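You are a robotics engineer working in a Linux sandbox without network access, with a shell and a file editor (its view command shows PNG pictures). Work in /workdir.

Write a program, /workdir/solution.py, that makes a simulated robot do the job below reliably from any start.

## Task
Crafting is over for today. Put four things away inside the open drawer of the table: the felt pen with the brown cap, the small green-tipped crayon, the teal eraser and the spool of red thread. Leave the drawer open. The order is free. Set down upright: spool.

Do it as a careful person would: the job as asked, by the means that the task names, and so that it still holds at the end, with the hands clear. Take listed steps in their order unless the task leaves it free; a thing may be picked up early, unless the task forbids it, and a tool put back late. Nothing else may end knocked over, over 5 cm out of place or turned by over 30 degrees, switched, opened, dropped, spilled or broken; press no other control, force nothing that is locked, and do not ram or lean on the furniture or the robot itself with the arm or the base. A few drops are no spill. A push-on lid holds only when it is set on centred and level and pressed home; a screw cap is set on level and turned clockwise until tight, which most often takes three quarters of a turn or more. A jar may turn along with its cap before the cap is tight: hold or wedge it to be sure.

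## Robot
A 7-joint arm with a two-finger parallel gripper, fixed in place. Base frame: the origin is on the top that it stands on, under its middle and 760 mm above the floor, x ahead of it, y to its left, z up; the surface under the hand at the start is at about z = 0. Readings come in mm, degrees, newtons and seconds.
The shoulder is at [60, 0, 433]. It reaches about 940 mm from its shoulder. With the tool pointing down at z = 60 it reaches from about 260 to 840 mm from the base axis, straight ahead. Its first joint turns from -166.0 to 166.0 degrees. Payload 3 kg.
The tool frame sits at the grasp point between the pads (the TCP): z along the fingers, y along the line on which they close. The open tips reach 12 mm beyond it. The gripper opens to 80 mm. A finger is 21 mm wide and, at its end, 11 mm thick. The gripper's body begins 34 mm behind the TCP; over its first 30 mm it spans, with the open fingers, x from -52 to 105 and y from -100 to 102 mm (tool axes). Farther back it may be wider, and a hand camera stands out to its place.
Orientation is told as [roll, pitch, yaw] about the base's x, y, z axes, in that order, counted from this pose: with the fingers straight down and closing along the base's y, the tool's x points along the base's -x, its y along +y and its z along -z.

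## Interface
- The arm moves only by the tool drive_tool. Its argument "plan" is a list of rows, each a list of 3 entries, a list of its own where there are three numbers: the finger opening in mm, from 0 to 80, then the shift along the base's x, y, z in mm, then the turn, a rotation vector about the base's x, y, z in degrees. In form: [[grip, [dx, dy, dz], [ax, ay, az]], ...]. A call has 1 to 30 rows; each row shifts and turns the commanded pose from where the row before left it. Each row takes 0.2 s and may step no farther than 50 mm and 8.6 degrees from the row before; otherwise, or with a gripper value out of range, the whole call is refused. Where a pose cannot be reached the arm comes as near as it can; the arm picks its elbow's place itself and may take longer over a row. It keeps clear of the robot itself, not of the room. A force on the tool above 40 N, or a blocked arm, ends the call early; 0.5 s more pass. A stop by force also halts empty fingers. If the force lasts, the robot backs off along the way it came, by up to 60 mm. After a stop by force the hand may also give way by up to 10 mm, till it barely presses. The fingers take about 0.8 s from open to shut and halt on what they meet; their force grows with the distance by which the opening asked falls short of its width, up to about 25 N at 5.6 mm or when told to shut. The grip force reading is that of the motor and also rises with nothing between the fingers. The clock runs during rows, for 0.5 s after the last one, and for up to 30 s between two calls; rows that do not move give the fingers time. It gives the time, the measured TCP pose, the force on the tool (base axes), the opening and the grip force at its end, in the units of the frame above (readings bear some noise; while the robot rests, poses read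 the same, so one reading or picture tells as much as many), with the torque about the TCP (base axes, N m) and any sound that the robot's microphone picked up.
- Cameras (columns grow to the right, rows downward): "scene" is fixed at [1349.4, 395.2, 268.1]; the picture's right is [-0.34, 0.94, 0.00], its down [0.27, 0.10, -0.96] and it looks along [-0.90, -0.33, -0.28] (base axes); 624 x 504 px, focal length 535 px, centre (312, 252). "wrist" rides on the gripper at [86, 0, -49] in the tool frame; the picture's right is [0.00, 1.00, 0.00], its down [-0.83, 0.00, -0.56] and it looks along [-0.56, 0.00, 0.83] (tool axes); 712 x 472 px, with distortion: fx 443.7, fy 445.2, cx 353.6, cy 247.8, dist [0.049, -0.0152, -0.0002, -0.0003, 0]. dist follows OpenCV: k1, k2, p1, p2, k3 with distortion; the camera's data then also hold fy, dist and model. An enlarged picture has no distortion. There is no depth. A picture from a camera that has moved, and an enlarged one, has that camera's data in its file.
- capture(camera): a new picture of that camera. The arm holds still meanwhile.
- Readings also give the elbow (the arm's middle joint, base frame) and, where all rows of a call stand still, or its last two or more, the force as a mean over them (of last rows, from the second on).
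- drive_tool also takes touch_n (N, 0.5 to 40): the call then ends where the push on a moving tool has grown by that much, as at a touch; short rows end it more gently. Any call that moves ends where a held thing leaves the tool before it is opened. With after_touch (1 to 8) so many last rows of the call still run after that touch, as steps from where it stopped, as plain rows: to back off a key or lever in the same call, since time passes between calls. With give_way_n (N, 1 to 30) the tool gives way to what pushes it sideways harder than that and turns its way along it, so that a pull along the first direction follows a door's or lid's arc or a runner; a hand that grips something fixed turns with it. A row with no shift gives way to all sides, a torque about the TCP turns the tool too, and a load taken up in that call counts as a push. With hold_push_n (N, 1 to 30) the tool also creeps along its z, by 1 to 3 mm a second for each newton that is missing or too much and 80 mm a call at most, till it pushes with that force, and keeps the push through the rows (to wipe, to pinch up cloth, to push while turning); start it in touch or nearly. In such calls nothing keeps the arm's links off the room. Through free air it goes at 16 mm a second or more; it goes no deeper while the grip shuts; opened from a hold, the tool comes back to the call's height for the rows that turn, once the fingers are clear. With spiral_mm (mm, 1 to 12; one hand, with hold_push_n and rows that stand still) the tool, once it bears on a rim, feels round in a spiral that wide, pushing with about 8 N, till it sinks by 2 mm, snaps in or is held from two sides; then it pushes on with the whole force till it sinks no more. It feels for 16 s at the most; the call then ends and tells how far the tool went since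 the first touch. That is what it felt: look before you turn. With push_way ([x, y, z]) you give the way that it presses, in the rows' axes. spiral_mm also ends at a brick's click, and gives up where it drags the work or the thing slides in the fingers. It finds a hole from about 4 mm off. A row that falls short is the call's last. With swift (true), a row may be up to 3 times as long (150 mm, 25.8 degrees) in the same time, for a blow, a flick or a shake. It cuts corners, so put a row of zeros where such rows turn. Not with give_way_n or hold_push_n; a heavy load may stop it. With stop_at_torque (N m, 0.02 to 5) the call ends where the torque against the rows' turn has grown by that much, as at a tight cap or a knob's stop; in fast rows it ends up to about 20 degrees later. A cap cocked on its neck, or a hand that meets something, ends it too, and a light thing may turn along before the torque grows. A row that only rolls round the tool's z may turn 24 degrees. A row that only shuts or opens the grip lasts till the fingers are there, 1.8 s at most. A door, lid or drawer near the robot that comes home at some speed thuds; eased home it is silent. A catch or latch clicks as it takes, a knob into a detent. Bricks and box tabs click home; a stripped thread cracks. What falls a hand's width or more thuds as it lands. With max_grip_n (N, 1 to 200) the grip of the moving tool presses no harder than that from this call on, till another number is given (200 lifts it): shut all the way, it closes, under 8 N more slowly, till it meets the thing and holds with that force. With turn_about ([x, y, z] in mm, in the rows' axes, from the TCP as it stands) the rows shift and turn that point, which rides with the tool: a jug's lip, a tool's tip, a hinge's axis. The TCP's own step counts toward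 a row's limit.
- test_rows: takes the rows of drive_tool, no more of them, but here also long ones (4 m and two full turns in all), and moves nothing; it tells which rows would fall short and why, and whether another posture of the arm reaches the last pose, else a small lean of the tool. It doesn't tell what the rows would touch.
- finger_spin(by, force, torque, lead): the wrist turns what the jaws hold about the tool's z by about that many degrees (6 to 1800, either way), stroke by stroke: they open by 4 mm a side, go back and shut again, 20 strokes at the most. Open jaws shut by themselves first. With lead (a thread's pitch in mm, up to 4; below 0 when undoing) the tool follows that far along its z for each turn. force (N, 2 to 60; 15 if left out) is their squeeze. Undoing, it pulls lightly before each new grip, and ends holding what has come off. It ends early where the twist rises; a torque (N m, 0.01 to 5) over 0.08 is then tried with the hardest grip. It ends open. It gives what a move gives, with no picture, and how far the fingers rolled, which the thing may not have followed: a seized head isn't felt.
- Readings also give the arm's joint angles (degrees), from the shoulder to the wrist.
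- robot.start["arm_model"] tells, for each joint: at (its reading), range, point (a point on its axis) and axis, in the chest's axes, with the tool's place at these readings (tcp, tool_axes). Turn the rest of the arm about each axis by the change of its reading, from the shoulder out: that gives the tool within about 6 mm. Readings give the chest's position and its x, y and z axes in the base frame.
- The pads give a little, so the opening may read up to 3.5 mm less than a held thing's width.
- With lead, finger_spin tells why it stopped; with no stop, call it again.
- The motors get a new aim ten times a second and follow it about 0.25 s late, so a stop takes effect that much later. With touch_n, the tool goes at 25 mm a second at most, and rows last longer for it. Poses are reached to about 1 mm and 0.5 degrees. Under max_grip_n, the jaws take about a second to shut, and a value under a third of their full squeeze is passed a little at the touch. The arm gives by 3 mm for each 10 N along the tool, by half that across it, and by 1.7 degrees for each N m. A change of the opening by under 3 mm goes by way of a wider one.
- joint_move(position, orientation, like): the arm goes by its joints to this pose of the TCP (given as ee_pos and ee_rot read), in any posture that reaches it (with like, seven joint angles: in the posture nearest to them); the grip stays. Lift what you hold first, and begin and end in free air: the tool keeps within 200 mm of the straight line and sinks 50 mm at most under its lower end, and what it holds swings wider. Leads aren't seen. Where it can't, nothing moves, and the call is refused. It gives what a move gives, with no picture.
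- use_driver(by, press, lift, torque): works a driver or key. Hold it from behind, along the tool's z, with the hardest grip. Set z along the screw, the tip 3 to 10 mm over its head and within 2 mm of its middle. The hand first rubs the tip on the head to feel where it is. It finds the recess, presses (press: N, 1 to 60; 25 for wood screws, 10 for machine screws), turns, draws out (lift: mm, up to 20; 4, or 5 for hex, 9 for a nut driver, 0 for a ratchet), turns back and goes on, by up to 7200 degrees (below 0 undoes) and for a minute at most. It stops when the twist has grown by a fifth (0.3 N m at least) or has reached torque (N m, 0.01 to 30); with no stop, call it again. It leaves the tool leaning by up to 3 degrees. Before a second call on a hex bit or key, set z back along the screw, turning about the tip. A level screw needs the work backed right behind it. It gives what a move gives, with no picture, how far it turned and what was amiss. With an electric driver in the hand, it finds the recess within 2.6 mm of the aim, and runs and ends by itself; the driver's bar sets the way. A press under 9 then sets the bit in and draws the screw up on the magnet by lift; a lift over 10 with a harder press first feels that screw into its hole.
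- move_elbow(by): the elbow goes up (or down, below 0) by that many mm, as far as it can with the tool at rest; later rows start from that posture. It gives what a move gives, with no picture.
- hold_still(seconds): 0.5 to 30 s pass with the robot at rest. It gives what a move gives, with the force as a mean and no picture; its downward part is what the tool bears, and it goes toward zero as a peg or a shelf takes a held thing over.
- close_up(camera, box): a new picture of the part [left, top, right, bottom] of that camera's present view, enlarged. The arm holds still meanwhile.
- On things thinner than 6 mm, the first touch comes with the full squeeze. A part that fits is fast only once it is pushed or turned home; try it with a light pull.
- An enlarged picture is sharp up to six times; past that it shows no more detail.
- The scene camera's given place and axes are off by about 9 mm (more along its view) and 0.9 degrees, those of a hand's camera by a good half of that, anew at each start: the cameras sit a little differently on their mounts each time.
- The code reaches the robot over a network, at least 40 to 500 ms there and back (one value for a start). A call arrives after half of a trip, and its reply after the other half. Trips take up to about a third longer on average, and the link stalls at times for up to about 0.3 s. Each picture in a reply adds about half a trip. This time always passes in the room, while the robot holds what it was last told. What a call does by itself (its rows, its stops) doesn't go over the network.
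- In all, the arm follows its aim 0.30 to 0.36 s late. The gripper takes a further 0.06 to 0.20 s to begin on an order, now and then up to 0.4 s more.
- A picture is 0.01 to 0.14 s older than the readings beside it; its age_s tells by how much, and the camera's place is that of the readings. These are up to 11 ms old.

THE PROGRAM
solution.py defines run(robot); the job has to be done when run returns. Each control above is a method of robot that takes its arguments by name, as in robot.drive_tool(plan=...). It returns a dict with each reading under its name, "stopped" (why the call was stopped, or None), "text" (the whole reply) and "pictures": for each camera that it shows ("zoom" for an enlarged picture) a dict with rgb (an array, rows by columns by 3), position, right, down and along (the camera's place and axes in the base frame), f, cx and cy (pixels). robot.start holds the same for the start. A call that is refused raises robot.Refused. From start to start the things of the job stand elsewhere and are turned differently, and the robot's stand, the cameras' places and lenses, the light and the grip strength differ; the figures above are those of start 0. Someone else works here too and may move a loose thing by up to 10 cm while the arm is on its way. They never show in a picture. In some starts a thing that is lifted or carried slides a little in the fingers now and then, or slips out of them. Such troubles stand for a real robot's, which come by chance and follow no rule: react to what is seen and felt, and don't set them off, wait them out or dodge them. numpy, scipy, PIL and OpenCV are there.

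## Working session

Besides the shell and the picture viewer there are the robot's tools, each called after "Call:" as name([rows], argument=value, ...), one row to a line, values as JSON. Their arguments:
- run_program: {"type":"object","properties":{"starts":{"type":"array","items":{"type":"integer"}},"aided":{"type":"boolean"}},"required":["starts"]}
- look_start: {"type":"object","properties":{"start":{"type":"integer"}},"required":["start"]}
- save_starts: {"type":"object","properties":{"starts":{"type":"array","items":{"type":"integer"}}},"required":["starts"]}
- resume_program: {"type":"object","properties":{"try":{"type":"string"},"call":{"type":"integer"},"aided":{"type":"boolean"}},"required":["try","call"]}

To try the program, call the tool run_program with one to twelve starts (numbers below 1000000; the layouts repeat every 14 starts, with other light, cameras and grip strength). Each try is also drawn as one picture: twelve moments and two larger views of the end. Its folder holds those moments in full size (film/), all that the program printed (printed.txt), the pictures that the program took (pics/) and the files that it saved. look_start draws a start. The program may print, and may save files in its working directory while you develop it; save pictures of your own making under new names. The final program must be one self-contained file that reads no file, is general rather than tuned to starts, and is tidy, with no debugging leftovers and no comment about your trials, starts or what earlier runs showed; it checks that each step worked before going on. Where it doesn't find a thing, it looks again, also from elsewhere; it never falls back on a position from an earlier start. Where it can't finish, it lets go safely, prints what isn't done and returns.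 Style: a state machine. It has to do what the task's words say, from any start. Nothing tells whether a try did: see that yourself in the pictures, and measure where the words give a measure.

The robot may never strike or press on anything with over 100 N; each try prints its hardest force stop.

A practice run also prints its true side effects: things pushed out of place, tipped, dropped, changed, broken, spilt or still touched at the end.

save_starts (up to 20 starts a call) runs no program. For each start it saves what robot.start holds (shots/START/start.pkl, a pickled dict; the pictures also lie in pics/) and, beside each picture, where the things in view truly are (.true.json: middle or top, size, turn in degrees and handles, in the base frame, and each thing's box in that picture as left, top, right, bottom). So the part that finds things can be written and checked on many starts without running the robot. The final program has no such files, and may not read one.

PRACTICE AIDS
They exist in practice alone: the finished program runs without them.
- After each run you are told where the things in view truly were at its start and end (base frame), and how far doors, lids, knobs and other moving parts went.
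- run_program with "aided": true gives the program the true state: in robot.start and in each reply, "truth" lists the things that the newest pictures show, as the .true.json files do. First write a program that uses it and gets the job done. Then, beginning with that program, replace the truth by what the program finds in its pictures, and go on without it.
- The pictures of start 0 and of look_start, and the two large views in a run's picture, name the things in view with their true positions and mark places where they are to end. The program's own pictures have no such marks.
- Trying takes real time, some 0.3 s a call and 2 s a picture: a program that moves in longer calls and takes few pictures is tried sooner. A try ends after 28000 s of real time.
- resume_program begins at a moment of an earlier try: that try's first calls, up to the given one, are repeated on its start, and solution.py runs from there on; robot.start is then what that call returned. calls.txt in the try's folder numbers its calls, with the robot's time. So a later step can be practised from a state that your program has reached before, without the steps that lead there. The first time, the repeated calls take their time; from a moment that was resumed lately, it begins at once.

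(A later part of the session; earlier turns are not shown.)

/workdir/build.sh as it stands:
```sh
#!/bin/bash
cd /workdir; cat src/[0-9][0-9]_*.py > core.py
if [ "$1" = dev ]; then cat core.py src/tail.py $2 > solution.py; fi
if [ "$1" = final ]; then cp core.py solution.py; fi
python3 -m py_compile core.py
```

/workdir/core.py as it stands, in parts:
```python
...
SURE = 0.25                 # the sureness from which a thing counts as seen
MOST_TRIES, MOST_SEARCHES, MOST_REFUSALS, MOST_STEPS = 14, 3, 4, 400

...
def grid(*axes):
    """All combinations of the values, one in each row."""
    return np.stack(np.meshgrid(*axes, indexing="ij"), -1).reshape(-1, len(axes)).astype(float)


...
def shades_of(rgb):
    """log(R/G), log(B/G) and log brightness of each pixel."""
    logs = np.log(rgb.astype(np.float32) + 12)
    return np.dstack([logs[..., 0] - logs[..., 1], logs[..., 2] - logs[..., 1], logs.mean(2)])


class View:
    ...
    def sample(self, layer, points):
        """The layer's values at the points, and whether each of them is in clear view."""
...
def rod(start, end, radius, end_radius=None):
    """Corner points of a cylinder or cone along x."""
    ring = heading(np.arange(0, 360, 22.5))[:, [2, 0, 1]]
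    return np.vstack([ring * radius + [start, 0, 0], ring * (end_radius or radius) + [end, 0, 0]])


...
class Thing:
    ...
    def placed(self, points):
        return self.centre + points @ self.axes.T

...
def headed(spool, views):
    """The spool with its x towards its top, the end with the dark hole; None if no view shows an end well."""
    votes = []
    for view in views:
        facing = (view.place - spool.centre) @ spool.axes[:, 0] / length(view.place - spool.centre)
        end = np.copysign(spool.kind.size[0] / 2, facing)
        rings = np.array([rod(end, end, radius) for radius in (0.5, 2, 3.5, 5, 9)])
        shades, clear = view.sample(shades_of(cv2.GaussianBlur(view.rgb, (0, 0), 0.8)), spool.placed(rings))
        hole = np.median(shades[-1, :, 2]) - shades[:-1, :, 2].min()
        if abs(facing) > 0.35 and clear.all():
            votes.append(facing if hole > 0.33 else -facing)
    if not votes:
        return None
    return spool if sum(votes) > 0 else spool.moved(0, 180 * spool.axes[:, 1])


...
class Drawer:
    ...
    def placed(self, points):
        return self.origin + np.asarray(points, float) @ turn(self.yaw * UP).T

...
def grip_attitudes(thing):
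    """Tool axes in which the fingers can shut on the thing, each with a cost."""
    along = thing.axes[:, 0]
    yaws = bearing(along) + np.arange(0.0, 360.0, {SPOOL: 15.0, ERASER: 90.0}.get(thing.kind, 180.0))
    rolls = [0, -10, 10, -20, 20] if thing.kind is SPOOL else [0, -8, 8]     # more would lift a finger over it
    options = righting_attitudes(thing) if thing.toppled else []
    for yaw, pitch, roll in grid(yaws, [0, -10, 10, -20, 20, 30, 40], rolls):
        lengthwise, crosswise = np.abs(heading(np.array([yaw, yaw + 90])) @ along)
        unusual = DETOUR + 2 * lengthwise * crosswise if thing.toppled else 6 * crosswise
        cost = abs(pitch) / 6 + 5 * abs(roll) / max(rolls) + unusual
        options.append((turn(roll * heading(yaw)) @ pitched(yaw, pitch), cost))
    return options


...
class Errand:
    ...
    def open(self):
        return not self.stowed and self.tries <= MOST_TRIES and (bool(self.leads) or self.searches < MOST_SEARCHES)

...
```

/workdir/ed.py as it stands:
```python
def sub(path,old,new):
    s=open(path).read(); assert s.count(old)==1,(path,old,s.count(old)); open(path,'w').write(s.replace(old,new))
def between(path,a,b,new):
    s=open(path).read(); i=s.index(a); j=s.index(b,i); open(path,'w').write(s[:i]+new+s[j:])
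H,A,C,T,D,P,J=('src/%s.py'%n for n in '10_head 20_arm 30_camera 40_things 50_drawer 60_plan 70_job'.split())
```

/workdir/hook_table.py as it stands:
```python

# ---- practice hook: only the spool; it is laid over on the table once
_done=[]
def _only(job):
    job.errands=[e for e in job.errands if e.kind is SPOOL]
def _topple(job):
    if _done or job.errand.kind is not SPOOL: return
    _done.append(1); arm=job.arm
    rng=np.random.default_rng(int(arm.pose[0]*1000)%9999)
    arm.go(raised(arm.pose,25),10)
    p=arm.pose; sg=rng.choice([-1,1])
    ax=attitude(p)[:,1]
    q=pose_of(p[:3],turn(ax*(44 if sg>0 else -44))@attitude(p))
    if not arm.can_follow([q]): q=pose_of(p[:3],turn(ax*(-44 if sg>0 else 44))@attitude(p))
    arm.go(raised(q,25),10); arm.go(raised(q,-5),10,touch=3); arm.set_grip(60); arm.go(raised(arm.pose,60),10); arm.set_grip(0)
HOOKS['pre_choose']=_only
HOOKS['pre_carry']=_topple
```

```bash
cd /workdir && python3 - <<'E'
from ed import *
between(T,"        rings = np.array([rod(end, end, radius)","    if not votes:",'''        steps = np.arange(-12.0, 13.0)
        face = spool.placed(grid([end], steps, steps).reshape(len(steps), len(steps), 3))
        rgb, clear = view.sample(view.rgb, face)
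        brightness = shades_of(cv2.GaussianBlur(rgb, (0, 0), 0.7))[..., 2]
        pits = cv2.morphologyEx(brightness, cv2.MORPH_BLACKHAT, cv2.getStructuringElement(cv2.MORPH_ELLIPSE, (11, 11)))
        if abs(facing) > 0.35 and clear.all():
            votes.append(facing if pits[8:-8, 8:-8].max() > 0.08 else -facing)
''')
sub(T,"the end with the dark hole;","the end with the hole;")
E
python3 - <<'E'
import glob,re,collections
tot=collections.defaultdict(lambda:[0,0])
for p in sorted(glob.glob('/workdir/runs/*/trace.txt')):
    L=open(p).read().split('\n'); seq=[]; cur=None
    for l in L:
        m=re.match(r'grip -> CARRY t (\S+) cpu \S+ (felt pen|crayon|eraser|spool) .* w (\S+) j',l)
        if m: cur=[m[2][:2],float(m[3]),'up' if ' up ' in l else '',False]; seq.append(cur)
        if cur and 'held thing left the tool' in l: cur[3]=True
    for c in seq:
        k=(c[0],c[2],int(c[1]//6*6) if c[0]=='sp' else 0); tot[k][0]+=1; tot[k][1]+=c[3]
    if any(c[3] for c in seq): print(p.split('/')[3],' '.join('%s%s%s'%(c[0],'%d'%c[1]+c[2] if c[0]=='sp' else '','!' if c[3] else '') for c in seq))
for k in sorted(tot): print(k,tot[k])
E
```

```text
011_start11 fe er! er sp26up cr
014_start11 fe er! er sp26up cr! cr! cr
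014_start13 fe cr! cr er sp26up
014_start8 fe cr er sp27up!
015_start4 fe cr er sp26up! sp27up
018_start5 sp26up sp25! sp24!
018_start9 sp26up sp42 sp42! sp42 sp26 sp26up!
019_start9 sp27up sp26! sp42 sp26 sp26up
020_start23 fe cr! cr er sp26up
024_start31 fe cr! cr er sp27up
024_start55 fe cr er! sp27up er
026_start11 sp27up sp45! sp27 sp27up! sp16! sp42 sp26 sp26up
026_start4 sp26up sp47 sp23! sp15 sp15! sp15! sp15! sp26! sp15! sp42 sp26
026_start8 sp27up sp16 sp26! sp26 sp27up
('cr', '', 0) [47, 5]
('er', '', 0) [55, 3]
('fe', '', 0) [48, 0]
('sp', '', 12) [10, 5]
('sp', '', 18) [1, 1]
('sp', '', 24) [25, 5]
('sp', '', 42) [16, 2]
('sp', 'up', 24) [81, 4]
```

```bash
cd /workdir && python3 - <<'E'
from ed import *
sub(P,"DETOUR + 2 * lengthwise * crosswise if thing.toppled","DETOUR + lengthwise * (1 + 2 * crosswise) if thing.toppled")
sub(H,"MOST_TRIES, MOST_SEARCHES, MOST_REFUSALS, MOST_STEPS = 14, 3, 4, 400","MOST_TRIES, MOST_SEARCHES, MOST_REFUSALS, MOST_STEPS = 20, 3, 4, 600")
E
awk 'length>120 {print FILENAME": "FNR}' src/[0-9]*.py; ./build.sh dev hook_table.py && echo built
```

```text
built
```

Call:
run_program(starts=[4,2,6,13], aided=true)

```text
start 4: the program ran to its end; ended at 648 s after 272 calls; force stops 0; side effects: none; picture: runs/027_start4/film.png
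truly, at the start (base frame, mm): felt pen middle [380.0, 25.0, 21.0], turned -82.0 degrees; table left drawer top [318.0, 601.0, -113.0], turned -135.0 degrees; crayon middle [341.0, 471.0, 4.0], turned -80.0 degrees; eraser middle [504.0, 579.0, 6.0], turned -60.0 degrees; thread spool middle [342.0, 247.0, 22.0], turned -136.0 degrees; card fence middle [424.0, 70.0, 16.0], turned -171.0 degrees; pen cap middle [303.0, 14.0, 22.0], turned -82.0 degrees; bamboo board middle [456.0, 16.0, 8.0], turned -142.0 degrees; left table drawer middle [309.0, 610.0, -90.0], slid to 310.0 (shut 0.0, open 310.0); art brush middle [728.0, 357.0, 5.0], turned -131.0 degrees; crayon middle [208.0, 554.0, -109.0], turned -158.0 degrees; art brush middle [740.0, 327.0, 5.0], turned -134.0 degrees; sponge middle [728.0, 460.0, 16.0]
truly, at the end (base frame, mm): felt pen middle [380.0, 25.0, 21.0], turned -82.0 degrees; table left drawer top [318.0, 601.0, -113.0], turned -135.0 degrees; crayon middle [341.0, 471.0, 4.0], turned -80.0 degrees; eraser middle [504.0, 579.0, 6.0], turned -60.0 degrees; thread spool middle [261.0, 617.0, -91.0], turned -54.0 degrees; crayon middle [208.0, 554.0, -109.0], turned -158.0 degrees; left table drawer middle [309.0, 610.0, -90.0], slid to 310.0 (shut 0.0, open 310.0); card fence middle [424.0, 70.0, 16.0], turned -171.0 degrees
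truly, parts that move: left table drawer slides from 0 (shut) to 310 (open) mm: 310 at the start, 310 to 310 on the way, 310 at the end; right table drawer slides from 0 (shut) to 310 (open) mm: 0 at the start, 0 to 0 on the way, 0 at the end
The spool slipped out of the fingers.
The spool slipped out of the fingers.
The spool slipped out of the fingers.
The spool slipped out of the fingers.
The spool slipped out of the fingers.
All four things are in the drawer.
sur SP:loc pla app gri car SP:loc pla app gri car SP:loc pla app gri car SP:loc pla app gri car set let SP:loc pla app gri car SP:loc pla app gri car set let SP:loc pla app gri car set let SP:loc pla app gri car SP:ok SP:loc fin ['carry:the held thing left the tool; the commande', 'carry:the held thing left the tool; the commande', 'carry:the held thing left the tool; the commande', 'carry:the held thing left the tool; the commande']

start 2: the program ran to its end; ended at 262 s after 129 calls; force stops 0; side effects: none; picture: runs/027_start2/film.png
truly, at the start (base frame, mm): felt pen middle [25.0, -380.0, 21.0], turned -172.0 degrees; table left drawer top [601.0, -318.0, -113.0], turned 135.0 degrees; crayon middle [301.0, -414.0, 4.0], turned -56.0 degrees; eraser middle [332.0, -302.0, 6.0], turned 179.0 degrees; thread spool middle [374.0, -366.0, 22.0], turned 115.0 degrees; crayon middle [554.0, -208.0, -109.0], turned 112.0 degrees; left table drawer middle [610.0, -309.0, -90.0], slid to 310.0 (shut 0.0, open 310.0)
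truly, at the end (base frame, mm): felt pen middle [25.0, -380.0, 21.0], turned -172.0 degrees; table left drawer top [601.0, -318.0, -113.0], turned 135.0 degrees; crayon middle [301.0, -414.0, 4.0], turned -56.0 degrees; eraser middle [332.0, -302.0, 6.0], turned 179.0 degrees; thread spool middle [621.0, -277.0, -91.0], turned 22.0 degrees; crayon middle [554.0, -208.0, -109.0], turned 112.0 degrees; left table drawer middle [610.0, -309.0, -90.0], slid to 310.0 (shut 0.0, open 310.0)
truly, parts that move: left table drawer slides from 0 (shut) to 310 (open) mm: 310 at the start, 310 to 310 on the way, 310 at the end
The spool slipped out of the fingers.
All four things are in the drawer.
sur SP:loc pla app gri car SP:loc pla app gri car set let SP:ok SP:loc fin

start 6: the program ran to its end; ended at 267 s after 140 calls; force stops 0; side effects: none; picture: runs/027_start6/film.png
truly, at the start (base frame, mm): felt pen middle [380.0, 25.0, 21.0], turned -82.0 degrees; table left drawer top [318.0, 601.0, -113.0], turned -135.0 degrees; crayon middle [240.0, 341.0, 4.0], turned -32.0 degrees; eraser middle [366.0, 460.0, 6.0], turned -135.0 degrees; thread spool middle [392.0, 366.0, 22.0], turned -47.0 degrees; card fence middle [424.0, 70.0, 16.0], turned -171.0 degrees; pen cap middle [303.0, 14.0, 22.0], turned -82.0 degrees; bamboo board middle [456.0, 16.0, 8.0], turned -142.0 degrees; art brush middle [728.0, 357.0, 5.0], turned -131.0 degrees; art brush middle [740.0, 327.0, 5.0], turned -134.0 degrees; foam crumb middle [667.0, -33.0, 3.0], turned -70.0 degrees; foam egg middle [754.0, 45.0, 27.0], turned 155.0 degrees
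truly, at the end (base frame, mm): felt pen middle [380.0, 25.0, 21.0], turned -82.0 degrees; table left drawer top [318.0, 601.0, -113.0], turned -135.0 degrees; crayon middle [240.0, 341.0, 4.0], turned -32.0 degrees; eraser middle [366.0, 460.0, 6.0], turned -135.0 degrees; thread spool middle [277.0, 622.0, -91.0], turned 177.0 degrees; crayon middle [208.0, 554.0, -109.0], turned -158.0 degrees; left table drawer middle [309.0, 610.0, -90.0], slid to 310.0 (shut 0.0, open 310.0); card fence middle [424.0, 70.0, 16.0], turned -171.0 degrees; pen cap middle [303.0, 14.0, 22.0], turned -82.0 degrees
truly, parts that move: glue gun trigger turns from 0 (shut) to 24 (open) degrees: -0 at the start, -0 to -0 on the way, -0 at the end; left table drawer slides from 0 (shut) to 310 (open) mm: 310 at the start, 310 to 310 on the way, 310 at the end
The spool slipped out of the fingers.
All four things are in the drawer.
sur SP:loc pla app gri SP:loc pla app gri car SP:loc pla app gri car set let SP:ok SP:loc fin

start 13: the program ran to its end; ended at 296 s after 151 calls; force stops 0; side effects: none; picture: runs/027_start13/film.png
truly, at the start (base frame, mm): felt pen middle [310.0, -46.0, 21.0], turned -82.0 degrees; table left drawer top [247.0, 530.0, -113.0], turned -135.0 degrees; crayon middle [301.0, 254.0, 4.0], turned 41.0 degrees; eraser middle [441.0, 509.0, 6.0], turned -51.0 degrees; thread spool middle [325.0, 414.0, 22.0], turned -91.0 degrees; left table drawer middle [238.0, 540.0, -90.0], slid to 310.0 (shut 0.0, open 310.0); crayon middle [137.0, 483.0, -109.0], turned -158.0 degrees; crayon middle [237.0, 622.0, -109.0], turned -111.0 degrees
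truly, at the end (base frame, mm): felt pen middle [310.0, -46.0, 21.0], turned -82.0 degrees; table left drawer top [247.0, 530.0, -113.0], turned -135.0 degrees; crayon middle [301.0, 254.0, 4.0], turned 41.0 degrees; eraser middle [441.0, 509.0, 6.0], turned -51.0 degrees; thread spool middle [278.0, 621.0, -91.0], turned 166.0 degrees; left table drawer middle [238.0, 540.0, -90.0], slid to 310.0 (shut 0.0, open 310.0); crayon middle [137.0, 483.0, -109.0], turned -158.0 degrees; crayon middle [237.0, 622.0, -109.0], turned -111.0 degrees
truly, parts that move: left table drawer slides from 0 (shut) to 310 (open) mm: 310 at the start, 310 to 310 on the way, 310 at the end; glue gun trigger turns from 0 (shut) to 24 (open) degrees: -0 at the start, -0 to -0 on the way, -0 at the end; wire stand turns from 0 (shut) to 125 (open) degrees: -0 at the start, -0 to -0 on the way, -0 at the end
The spool slipped out of the fingers.
The spool slipped out of the fingers.
All four things are in the drawer.
sur SP:loc pla app gri car SP:loc pla app gri car SP:loc pla app gri car set let SP:ok SP:loc fin ['carry: the held thing left the tool; the command']
```

```bash
cd /workdir && ./build.sh final && cmp core.py solution.py && wc -l solution.py && grep -n -i "truth\|pickle\|open(\|debug\|hook" solution.py; grep -n "print(" solution.py
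```

```text
1658 solution.py
1259:    def open(self):
1290:                print(f"The robot refused a call: {refusal}")
1295:        print("Not put away: " + ", ".join(left) if left else "All four things are in the drawer.")
1457:        print(f"The {self.errand.kind.name} slipped out of the fingers.")
1491:            print("The open drawer was not found in this round of views.")
```

Call:
run_program(starts=[100,101,102,103,104,105,106,107,108,109,110,111])

```text
start 100: the program ran to its end; ended at 396 s after 179 calls; force stops 0; side effects: none; picture: runs/028_start100/film.png
truly, at the start (base frame, mm): felt pen middle [25.0, -380.0, 21.0], turned -172.0 degrees; table left drawer top [601.0, -318.0, -113.0], turned 135.0 degrees; crayon middle [301.0, -414.0, 4.0], turned -56.0 degrees; eraser middle [332.0, -302.0, 6.0], turned 179.0 degrees; thread spool middle [374.0, -366.0, 22.0], turned 115.0 degrees; crayon middle [554.0, -208.0, -109.0], turned 112.0 degrees; left table drawer middle [610.0, -309.0, -90.0], slid to 310.0 (shut 0.0, open 310.0); crayon middle [693.0, -308.0, -109.0], turned 159.0 degrees
truly, at the end (base frame, mm): felt pen middle [636.0, -274.0, -108.0], turned -75.0 degrees; table left drawer top [601.0, -318.0, -113.0], turned 135.0 degrees; crayon middle [610.0, -331.0, -109.0], turned -125.0 degrees; eraser middle [653.0, -356.0, -107.0], turned 65.0 degrees; thread spool middle [587.0, -227.0, -91.0], turned 164.0 degrees; crayon middle [554.0, -208.0, -109.0], turned 112.0 degrees; pen cap middle [561.0, -295.0, -107.0], turned -75.0 degrees; left table drawer middle [610.0, -309.0, -90.0], slid to 310.0 (shut 0.0, open 310.0)
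truly, parts that move: left table drawer slides from 0 (shut) to 310 (open) mm: 310 at the start, 310 to 310 on the way, 310 at the end; glue gun trigger turns from 0 (shut) to 24 (open) degrees: -0 at the start, -0 to -0 on the way, -0 at the end; right table drawer slides from 0 (shut) to 310 (open) mm: 0 at the start, 0 to 0 on the way, 0 at the end; wire stand turns from 0 (shut) to 125 (open) degrees: -0 at the start, -0 to -0 on the way, -0 at the end
All four things are in the drawer.

start 101: the program ran to its end; ended at 428 s after 173 calls; force stops 0; side effects: none; picture: runs/028_start101/film.png
truly, at the start (base frame, mm): felt pen middle [25.0, -380.0, 21.0], turned -172.0 degrees; table left drawer top [601.0, -318.0, -113.0], turned 135.0 degrees; crayon middle [447.0, -508.0, 4.0], turned 31.0 degrees; eraser middle [305.0, -307.0, 6.0], turned 86.0 degrees; thread spool middle [196.0, -255.0, 22.0], turned 35.0 degrees; card fence middle [70.0, -424.0, 16.0], turned 99.0 degrees; art brush middle [357.0, -728.0, 5.0], turned 139.0 degrees; art brush middle [327.0, -740.0, 5.0], turned 136.0 degrees; sponge middle [460.0, -728.0, 16.0]; bamboo board middle [16.0, -456.0, 8.0], turned 128.0 degrees; pen cap middle [14.0, -303.0, 22.0], turned -172.0 degrees; left table drawer middle [610.0, -309.0, -90.0], slid to 310.0 (shut 0.0, open 310.0)
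truly, at the end (base frame, mm): felt pen middle [621.0, -274.0, -108.0], turned -85.0 degrees; table left drawer top [601.0, -318.0, -113.0], turned 135.0 degrees; crayon middle [656.0, -362.0, -109.0], turned -115.0 degrees; eraser middle [624.0, -328.0, -107.0], turned -115.0 degrees; thread spool middle [606.0, -225.0, -91.0], turned -10.0 degrees; crayon middle [554.0, -208.0, -109.0], turned 112.0 degrees; pen cap middle [543.0, -281.0, -107.0], turned -85.0 degrees; left table drawer middle [610.0, -309.0, -90.0], slid to 310.0 (shut 0.0, open 310.0)
truly, parts that move: left table drawer slides from 0 (shut) to 310 (open) mm: 310 at the start, 310 to 310 on the way, 310 at the end; glue gun trigger turns from 0 (shut) to 24 (open) degrees: -0 at the start, -0 to -0 on the way, -0 at the end; right table drawer slides from 0 (shut) to 310 (open) mm: 0 at the start, 0 to 0 on the way, 0 at the end; wire stand turns from 0 (shut) to 125 (open) degrees: -0 at the start, -0 to -0 on the way, -0 at the end
All four things are in the drawer.

start 102: the program ran to its end; ended at 448 s after 189 calls; force stops 0; side effects: none; picture: runs/028_start102/film.png
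truly, at the start (base frame, mm): felt pen middle [380.0, 25.0, 21.0], turned -82.0 degrees; table left drawer top [318.0, 601.0, -113.0], turned -135.0 degrees; crayon middle [341.0, 471.0, 4.0], turned -80.0 degrees; eraser middle [504.0, 579.0, 6.0], turned -60.0 degrees; thread spool middle [342.0, 247.0, 22.0], turned -136.0 degrees; crayon middle [208.0, 554.0, -109.0], turned -158.0 degrees; left table drawer middle [309.0, 610.0, -90.0], slid to 310.0 (shut 0.0, open 310.0); crayon middle [308.0, 693.0, -109.0], turned -111.0 degrees
truly, at the end (base frame, mm): felt pen middle [274.0, 624.0, -108.0], turned 5.0 degrees; table left drawer top [318.0, 601.0, -113.0], turned -135.0 degrees; crayon middle [331.0, 620.0, -109.0], turned 155.0 degrees; eraser middle [229.0, 615.0, -107.0], turned -45.0 degrees; thread spool middle [326.0, 654.0, -91.0], turned 40.0 degrees; pen cap middle [280.0, 546.0, -107.0], turned 5.0 degrees; crayon middle [208.0, 554.0, -109.0], turned -158.0 degrees; left table drawer middle [309.0, 610.0, -90.0], slid to 310.0 (shut 0.0, open 310.0); card fence middle [424.0, 70.0, 16.0], turned -171.0 degrees
truly, parts that move: left table drawer slides from 0 (shut) to 310 (open) mm: 310 at the start, 310 to 310 on the way, 310 at the end; glue gun trigger turns from 0 (shut) to 24 (open) degrees: -0 at the start, -0 to -0 on the way, -0 at the end; wire stand turns from 0 (shut) to 125 (open) degrees: -0 at the start, -0 to -0 on the way, -0 at the end
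The spool slipped out of the fingers.
All four things are in the drawer.

start 103: the program ran to its end; ended at 414 s after 170 calls; force stops 0; side effects: none; picture: runs/028_start103/film.png
truly, at the start (base frame, mm): felt pen middle [380.0, 25.0, 21.0], turned -82.0 degrees; table left drawer top [318.0, 601.0, -113.0], turned -135.0 degrees; crayon middle [370.0, 246.0, 4.0], turned 33.0 degrees; eraser middle [440.0, 434.0, 6.0], turned 104.0 degrees; thread spool middle [445.0, 567.0, 22.0], turned -172.0 degrees; card fence middle [424.0, 70.0, 16.0], turned -171.0 degrees; bamboo board middle [456.0, 16.0, 8.0], turned -142.0 degrees; pen cap middle [303.0, 14.0, 22.0], turned -82.0 degrees; art brush middle [728.0, 357.0, 5.0], turned -131.0 degrees; art brush middle [740.0, 328.0, 5.0], turned -134.0 degrees; foam crumb middle [667.0, -33.0, 3.0], turned -70.0 degrees; foam egg middle [754.0, 45.0, 27.0], turned 155.0 degrees; sponge middle [728.0, 460.0, 16.0]; water bowl middle [810.0, 265.0, 25.0], turned -135.0 degrees
truly, at the end (base frame, mm): felt pen middle [279.0, 642.0, -108.0], turned 15.0 degrees; table left drawer top [318.0, 601.0, -113.0], turned -135.0 degrees; crayon middle [234.0, 618.0, -109.0], turned -45.0 degrees; eraser middle [340.0, 633.0, -107.0], turned -25.0 degrees; thread spool middle [226.0, 589.0, -91.0], turned -64.0 degrees; crayon middle [208.0, 554.0, -109.0], turned -158.0 degrees; pen cap middle [300.0, 566.0, -107.0], turned 15.0 degrees; left table drawer middle [309.0, 610.0, -90.0], slid to 310.0 (shut 0.0, open 310.0)
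truly, parts that move: left table drawer slides from 0 (shut) to 310 (open) mm: 310 at the start, 310 to 310 on the way, 310 at the end; right table drawer slides from 0 (shut) to 310 (open) mm: 0 at the start, 0 to 0 on the way, 0 at the end; wire stand turns from 0 (shut) to 125 (open) degrees: -0 at the start, -0 to -0 on the way, -0 at the end
All four things are in the drawer.

start 104: the program ran to its end; ended at 423 s after 191 calls; force stops 0; side effects: none; picture: runs/028_start104/film.png
truly, at the start (base frame, mm): felt pen middle [380.0, 25.0, 21.0], turned -82.0 degrees; table left drawer top [318.0, 601.0, -113.0], turned -135.0 degrees; crayon middle [240.0, 341.0, 4.0], turned -31.0 degrees; eraser middle [366.0, 460.0, 6.0], turned -135.0 degrees; thread spool middle [392.0, 366.0, 22.0], turned -47.0 degrees; crayon middle [208.0, 554.0, -109.0], turned -158.0 degrees; left table drawer middle [309.0, 610.0, -90.0], slid to 310.0 (shut 0.0, open 310.0)
truly, at the end (base frame, mm): felt pen middle [278.0, 641.0, -108.0], turned 15.0 degrees; table left drawer top [318.0, 601.0, -113.0], turned -135.0 degrees; crayon middle [233.0, 619.0, -109.0], turned -44.0 degrees; eraser middle [338.0, 640.0, -107.0], turned -25.0 degrees; thread spool middle [227.0, 589.0, -91.0], turned 73.0 degrees; crayon middle [208.0, 554.0, -109.0], turned -158.0 degrees; pen cap middle [299.0, 566.0, -107.0], turned 16.0 degrees; left table drawer middle [309.0, 610.0, -90.0], slid to 310.0 (shut 0.0, open 310.0)
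truly, parts that move: left table drawer slides from 0 (shut) to 310 (open) mm: 310 at the start, 310 to 310 on the way, 310 at the end; glue gun trigger turns from 0 (shut) to 24 (open) degrees: -0 at the start, -0 to -0 on the way, -0 at the end; wire stand turns from 0 (shut) to 125 (open) degrees: -0 at the start, -0 to -0 on the way, -0 at the end; right table drawer slides from 0 (shut) to 310 (open) mm: 0 at the start, 0 to 0 on the way, 0 at the end
All four things are in the drawer.

start 105: the program ran to its end; ended at 417 s after 181 calls; force stops 0; side effects: none; picture: runs/028_start105/film.png
truly, at the start (base frame, mm): felt pen middle [451.0, 96.0, 21.0], turned -82.0 degrees; table left drawer top [389.0, 672.0, -113.0], turned -135.0 degrees; crayon middle [341.0, 308.0, 4.0], turned -159.0 degrees; eraser middle [648.0, 480.0, 6.0], turned -146.0 degrees; thread spool middle [508.0, 402.0, 22.0], turned 83.0 degrees; foam crumb middle [537.0, -110.0, 3.0], turned -120.0 degrees; long foam slab middle [661.0, -67.0, 11.0], turned -141.0 degrees; bamboo board middle [527.0, 87.0, 8.0], turned -142.0 degrees; small foam block middle [511.0, -179.0, 11.0], turned -126.0 degrees; foam crumb middle [608.0, -184.0, 3.0], turned -20.0 degrees; card fence middle [495.0, 141.0, 16.0], turned -171.0 degrees; wiggle eye middle [730.0, -128.0, 6.0], turned -135.0 degrees; foam flower middle [713.0, -168.0, 5.0], turned -135.0 degrees; foam crumb middle [738.0, 38.0, 3.0], turned -70.0 degrees; foam flower middle [690.0, -197.0, 5.0], turned -118.0 degrees; wiggle eye middle [735.0, -150.0, 6.0], turned -55.0 degrees
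truly, at the end (base frame, mm): felt pen middle [329.0, 688.0, -108.0], turned 5.0 degrees; table left drawer top [389.0, 672.0, -113.0], turned -135.0 degrees; crayon middle [381.0, 664.0, -109.0], turned 145.0 degrees; eraser middle [280.0, 675.0, -107.0], turned -45.0 degrees; thread spool middle [372.0, 641.0, -91.0], turned -42.0 degrees; card fence middle [495.0, 141.0, 16.0], turned -171.0 degrees
truly, parts that move: glue gun trigger turns from 0 (shut) to 24 (open) degrees: -0 at the start, -0 to -0 on the way, -0 at the end; left table drawer slides from 0 (shut) to 310 (open) mm: 310 at the start, 310 to 310 on the way, 310 at the end; wire stand turns from 0 (shut) to 125 (open) degrees: -0 at the start, -0 to -0 on the way, -0 at the end; right table drawer slides from 0 (shut) to 310 (open) mm: 0 at the start, 0 to 0 on the way, 0 at the end
All four things are in the drawer.

start 106: the program ran to its end; ended at 418 s after 189 calls; force stops 0; side effects: none; picture: runs/028_start106/film.png
truly, at the start (base frame, mm): felt pen middle [337.0, -252.0, 21.0], turned -127.0 degrees; table left drawer top [700.0, 200.0, -113.0], turned 180.0 degrees; crayon middle [653.0, -79.0, 4.0], turned -62.0 degrees; eraser middle [781.0, 7.0, 6.0], turned 164.0 degrees; thread spool middle [690.0, 78.0, 22.0], turned 43.0 degrees; card fence middle [399.0, -250.0, 16.0], turned 144.0 degrees; pen cap middle [274.0, -204.0, 22.0], turned -127.0 degrees; bamboo board middle [384.0, -312.0, 8.0], turned 173.0 degrees; art brush middle [817.0, -262.0, 5.0], turned -176.0 degrees; art brush middle [805.0, -292.0, 5.0], turned -179.0 degrees; left table drawer middle [700.0, 213.0, -90.0], slid to 310.0 (shut 0.0, open 310.0); sponge middle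 [890.0, -190.0, 16.0]; crayon middle [589.0, 244.0, -109.0], turned 157.0 degrees
truly, at the end (base frame, mm): felt pen middle [696.0, 257.0, -108.0], turned -30.0 degrees; table left drawer top [700.0, 200.0, -113.0], turned 180.0 degrees; crayon middle [653.0, 272.0, -109.0], turned -90.0 degrees; eraser middle [730.0, 210.0, -107.0], turned -70.0 degrees; thread spool middle [626.0, 255.0, -91.0], turned 163.0 degrees; crayon middle [589.0, 244.0, -109.0], turned 157.0 degrees; pen cap middle [657.0, 189.0, -107.0], turned -29.0 degrees; left table drawer middle [700.0, 213.0, -90.0], slid to 310.0 (shut 0.0, open 310.0)
truly, parts that move: left table drawer slides from 0 (shut) to 310 (open) mm: 310 at the start, 310 to 310 on the way, 310 at the end; glue gun trigger turns from 0 (shut) to 24 (open) degrees: -0 at the start, -0 to -0 on the way, -0 at the end; right table drawer slides from 0 (shut) to 310 (open) mm: 0 at the start, 0 to 0 on the way, 0 at the end; wire stand turns from 0 (shut) to 125 (open) degrees: -0 at the start, -0 to -0 on the way, -0 at the end
The eraser slipped out of the fingers.
All four things are in the drawer.

start 107: the program ran to its end; ended at 417 s after 189 calls; force stops 0; side effects: none; picture: runs/028_start107/film.png
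truly, at the start (base frame, mm): felt pen middle [451.0, 96.0, 21.0], turned -82.0 degrees; table left drawer top [389.0, 672.0, -113.0], turned -135.0 degrees; crayon middle [496.0, 554.0, 4.0], turned -62.0 degrees; eraser middle [404.0, 531.0, 6.0], turned -73.0 degrees; thread spool middle [398.0, 312.0, 22.0], turned -38.0 degrees
truly, at the end (base frame, mm): felt pen middle [328.0, 680.0, -108.0], turned 5.0 degrees; table left drawer top [389.0, 672.0, -113.0], turned -135.0 degrees; crayon middle [379.0, 670.0, -109.0], turned 145.0 degrees; eraser middle [279.0, 674.0, -107.0], turned -44.0 degrees; thread spool middle [355.0, 647.0, -91.0], turned -153.0 degrees; pen cap middle [336.0, 602.0, -107.0], turned 5.0 degrees
truly, parts that move: glue gun trigger turns from 0 (shut) to 24 (open) degrees: -0 at the start, -0 to -0 on the way, -0 at the end; socket switch turns from -11 (shut) to 11 (open) degrees: -11 at the start, -11 to -11 on the way, -11 at the end; left table drawer slides from 0 (shut) to 310 (open) mm: 310 at the start, 310 to 310 on the way, 310 at the end; wire stand turns from 0 (shut) to 125 (open) degrees: -0 at the start, -0 to -0 on the way, -0 at the end; right table drawer slides from 0 (shut) to 310 (open) mm: 0 at the start, 0 to 0 on the way, 0 at the end
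All four things are in the drawer.

start 108: the program ran to its end; ended at 390 s after 166 calls; force stops 0; side effects: none; picture: runs/028_start108/film.png
truly, at the start (base frame, mm): felt pen middle [337.0, -252.0, 21.0], turned -127.0 degrees; table left drawer top [700.0, 200.0, -113.0], turned 180.0 degrees; crayon middle [384.0, -111.0, 4.0], turned 21.0 degrees; eraser middle [500.0, -4.0, 6.0], turned -158.0 degrees; thread spool middle [428.0, -10.0, 22.0], turned 158.0 degrees; crayon middle [589.0, 244.0, -109.0], turned 157.0 degrees
truly, at the end (base frame, mm): felt pen middle [696.0, 256.0, -108.0], turned -30.0 degrees; table left drawer top [700.0, 200.0, -113.0], turned 180.0 degrees; crayon middle [653.0, 269.0, -109.0], turned 90.0 degrees; eraser middle [730.0, 209.0, -107.0], turned 110.0 degrees; thread spool middle [627.0, 256.0, -91.0], turned 129.0 degrees; crayon middle [589.0, 244.0, -109.0], turned 157.0 degrees; pen cap middle [656.0, 188.0, -107.0], turned -30.0 degrees; left table drawer middle [700.0, 213.0, -90.0], slid to 310.0 (shut 0.0, open 310.0)
truly, parts that move: glue gun trigger turns from 0 (shut) to 24 (open) degrees: -0 at the start, -0 to -0 on the way, -0 at the end; wire stand turns from 0 (shut) to 125 (open) degrees: -0 at the start, -0 to -0 on the way, -0 at the end; left table drawer slides from 0 (shut) to 310 (open) mm: 310 at the start, 310 to 310 on the way, 310 at the end
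All four things are in the drawer.

start 109: the program ran to its end; ended at 497 s after 222 calls; force stops 0; side effects: none; picture: runs/028_start109/film.png
truly, at the start (base frame, mm): felt pen middle [613.0, 251.0, 21.0], turned 53.0 degrees; crayon middle [552.0, 116.0, 4.0], turned -3.0 degrees; eraser middle [334.0, 57.0, 6.0], turned -40.0 degrees; thread spool middle [544.0, 71.0, 22.0], turned 95.0 degrees
truly, at the end (base frame, mm): felt pen middle [297.0, -263.0, -108.0], turned -150.0 degrees; table left drawer top [250.0, -200.0, -113.0], turned 0.0 degrees; crayon middle [256.0, -279.0, -109.0], turned 90.0 degrees; eraser middle [305.0, -196.0, -107.0], turned 80.0 degrees; thread spool middle [327.0, -256.0, -91.0], turned -24.0 degrees; left table drawer middle [250.0, -213.0, -90.0], slid to 310.0 (shut 0.0, open 310.0); crayon middle [362.0, -245.0, -109.0], turned -23.0 degrees; crayon middle [192.0, -273.0, -109.0], turned 24.0 degrees; pen cap middle [258.0, -195.0, -107.0], turned -149.0 degrees
truly, parts that move: sharpener crank turns from 0 (shut) to 360 (open) degrees: 0 at the start, 0 to 0 on the way, 0 at the end; left table drawer slides from 0 (shut) to 310 (open) mm: 310 at the start, 310 to 310 on the way, 310 at the end; wire stand turns from 0 (shut) to 125 (open) degrees: -0 at the start, -0 to -0 on the way, -0 at the end; glue gun trigger turns from 0 (shut) to 24 (open) degrees: -0 at the start, -0 to -0 on the way, -0 at the end; right table drawer slides from 0 (shut) to 310 (open) mm: 0 at the start, 0 to 0 on the way, 0 at the end
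The crayon slipped out of the fingers.
All four things are in the drawer.

start 110: the program ran to its end; ended at 401 s after 172 calls; force stops 0; side effects: none; picture: runs/028_start110/film.png
truly, at the start (base frame, mm): felt pen middle [337.0, -252.0, 21.0], turned -127.0 degrees; table left drawer top [700.0, 200.0, -113.0], turned 180.0 degrees; crayon middle [681.0, 99.0, 4.0], turned -173.0 degrees; eraser middle [505.0, 13.0, 6.0], turned 128.0 degrees; thread spool middle [496.0, -101.0, 22.0], turned -99.0 degrees; card fence middle [399.0, -250.0, 16.0], turned 144.0 degrees; pen cap middle [274.0, -204.0, 22.0], turned -127.0 degrees; bamboo board middle [384.0, -312.0, 8.0], turned 173.0 degrees; drip tile middle [75.0, -280.0, 3.0], turned 163.0 degrees
truly, at the end (base frame, mm): felt pen middle [699.0, 255.0, -108.0], turned -30.0 degrees; table left drawer top [700.0, 200.0, -113.0], turned 180.0 degrees; crayon middle [653.0, 270.0, -109.0], turned -90.0 degrees; eraser middle [729.0, 210.0, -107.0], turned -70.0 degrees; thread spool middle [626.0, 254.0, -91.0], turned 21.0 degrees; crayon middle [589.0, 244.0, -109.0], turned 157.0 degrees; pen cap middle [660.0, 187.0, -107.0], turned -30.0 degrees; left table drawer middle [700.0, 213.0, -90.0], slid to 310.0 (shut 0.0, open 310.0)
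truly, parts that move: wire stand turns from 0 (shut) to 125 (open) degrees: -0 at the start, -0 to -0 on the way, -0 at the end; left table drawer slides from 0 (shut) to 310 (open) mm: 310 at the start, 310 to 310 on the way, 310 at the end; right table drawer slides from 0 (shut) to 310 (open) mm: 0 at the start, 0 to 0 on the way, 0 at the end
All four things are in the drawer.

start 111: the program ran to its end; ended at 423 s after 191 calls; force stops 0; side effects: none; picture: runs/028_start111/film.png
truly, at the start (base frame, mm): felt pen middle [310.0, -46.0, 21.0], turned -82.0 degrees; table left drawer top [247.0, 530.0, -113.0], turned -135.0 degrees; crayon middle [301.0, 254.0, 4.0], turned 41.0 degrees; eraser middle [441.0, 509.0, 6.0], turned -51.0 degrees; thread spool middle [325.0, 414.0, 22.0], turned -91.0 degrees; left table drawer middle [238.0, 540.0, -90.0], slid to 310.0 (shut 0.0, open 310.0); crayon middle [137.0, 483.0, -109.0], turned -158.0 degrees; crayon middle [237.0, 622.0, -109.0], turned -111.0 degrees
truly, at the end (base frame, mm): felt pen middle [206.0, 565.0, -108.0], turned 15.0 degrees; table left drawer top [247.0, 530.0, -113.0], turned -135.0 degrees; crayon middle [276.0, 611.0, -109.0], turned -85.0 degrees; eraser middle [165.0, 549.0, -107.0], turned -45.0 degrees; thread spool middle [246.0, 572.0, -91.0], turned 129.0 degrees; pen cap middle [227.0, 489.0, -107.0], turned 15.0 degrees; left table drawer middle [238.0, 540.0, -90.0], slid to 310.0 (shut 0.0, open 310.0); crayon middle [137.0, 483.0, -109.0], turned -158.0 degrees; crayon middle [237.0, 622.0, -109.0], turned -111.0 degrees
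truly, parts that move: left table drawer slides from 0 (shut) to 310 (open) mm: 310 at the start, 310 to 310 on the way, 310 at the end; wire stand turns from 0 (shut) to 125 (open) degrees: -0 at the start, -0 to -0 on the way, -0 at the end
All four things are in the drawer.
```

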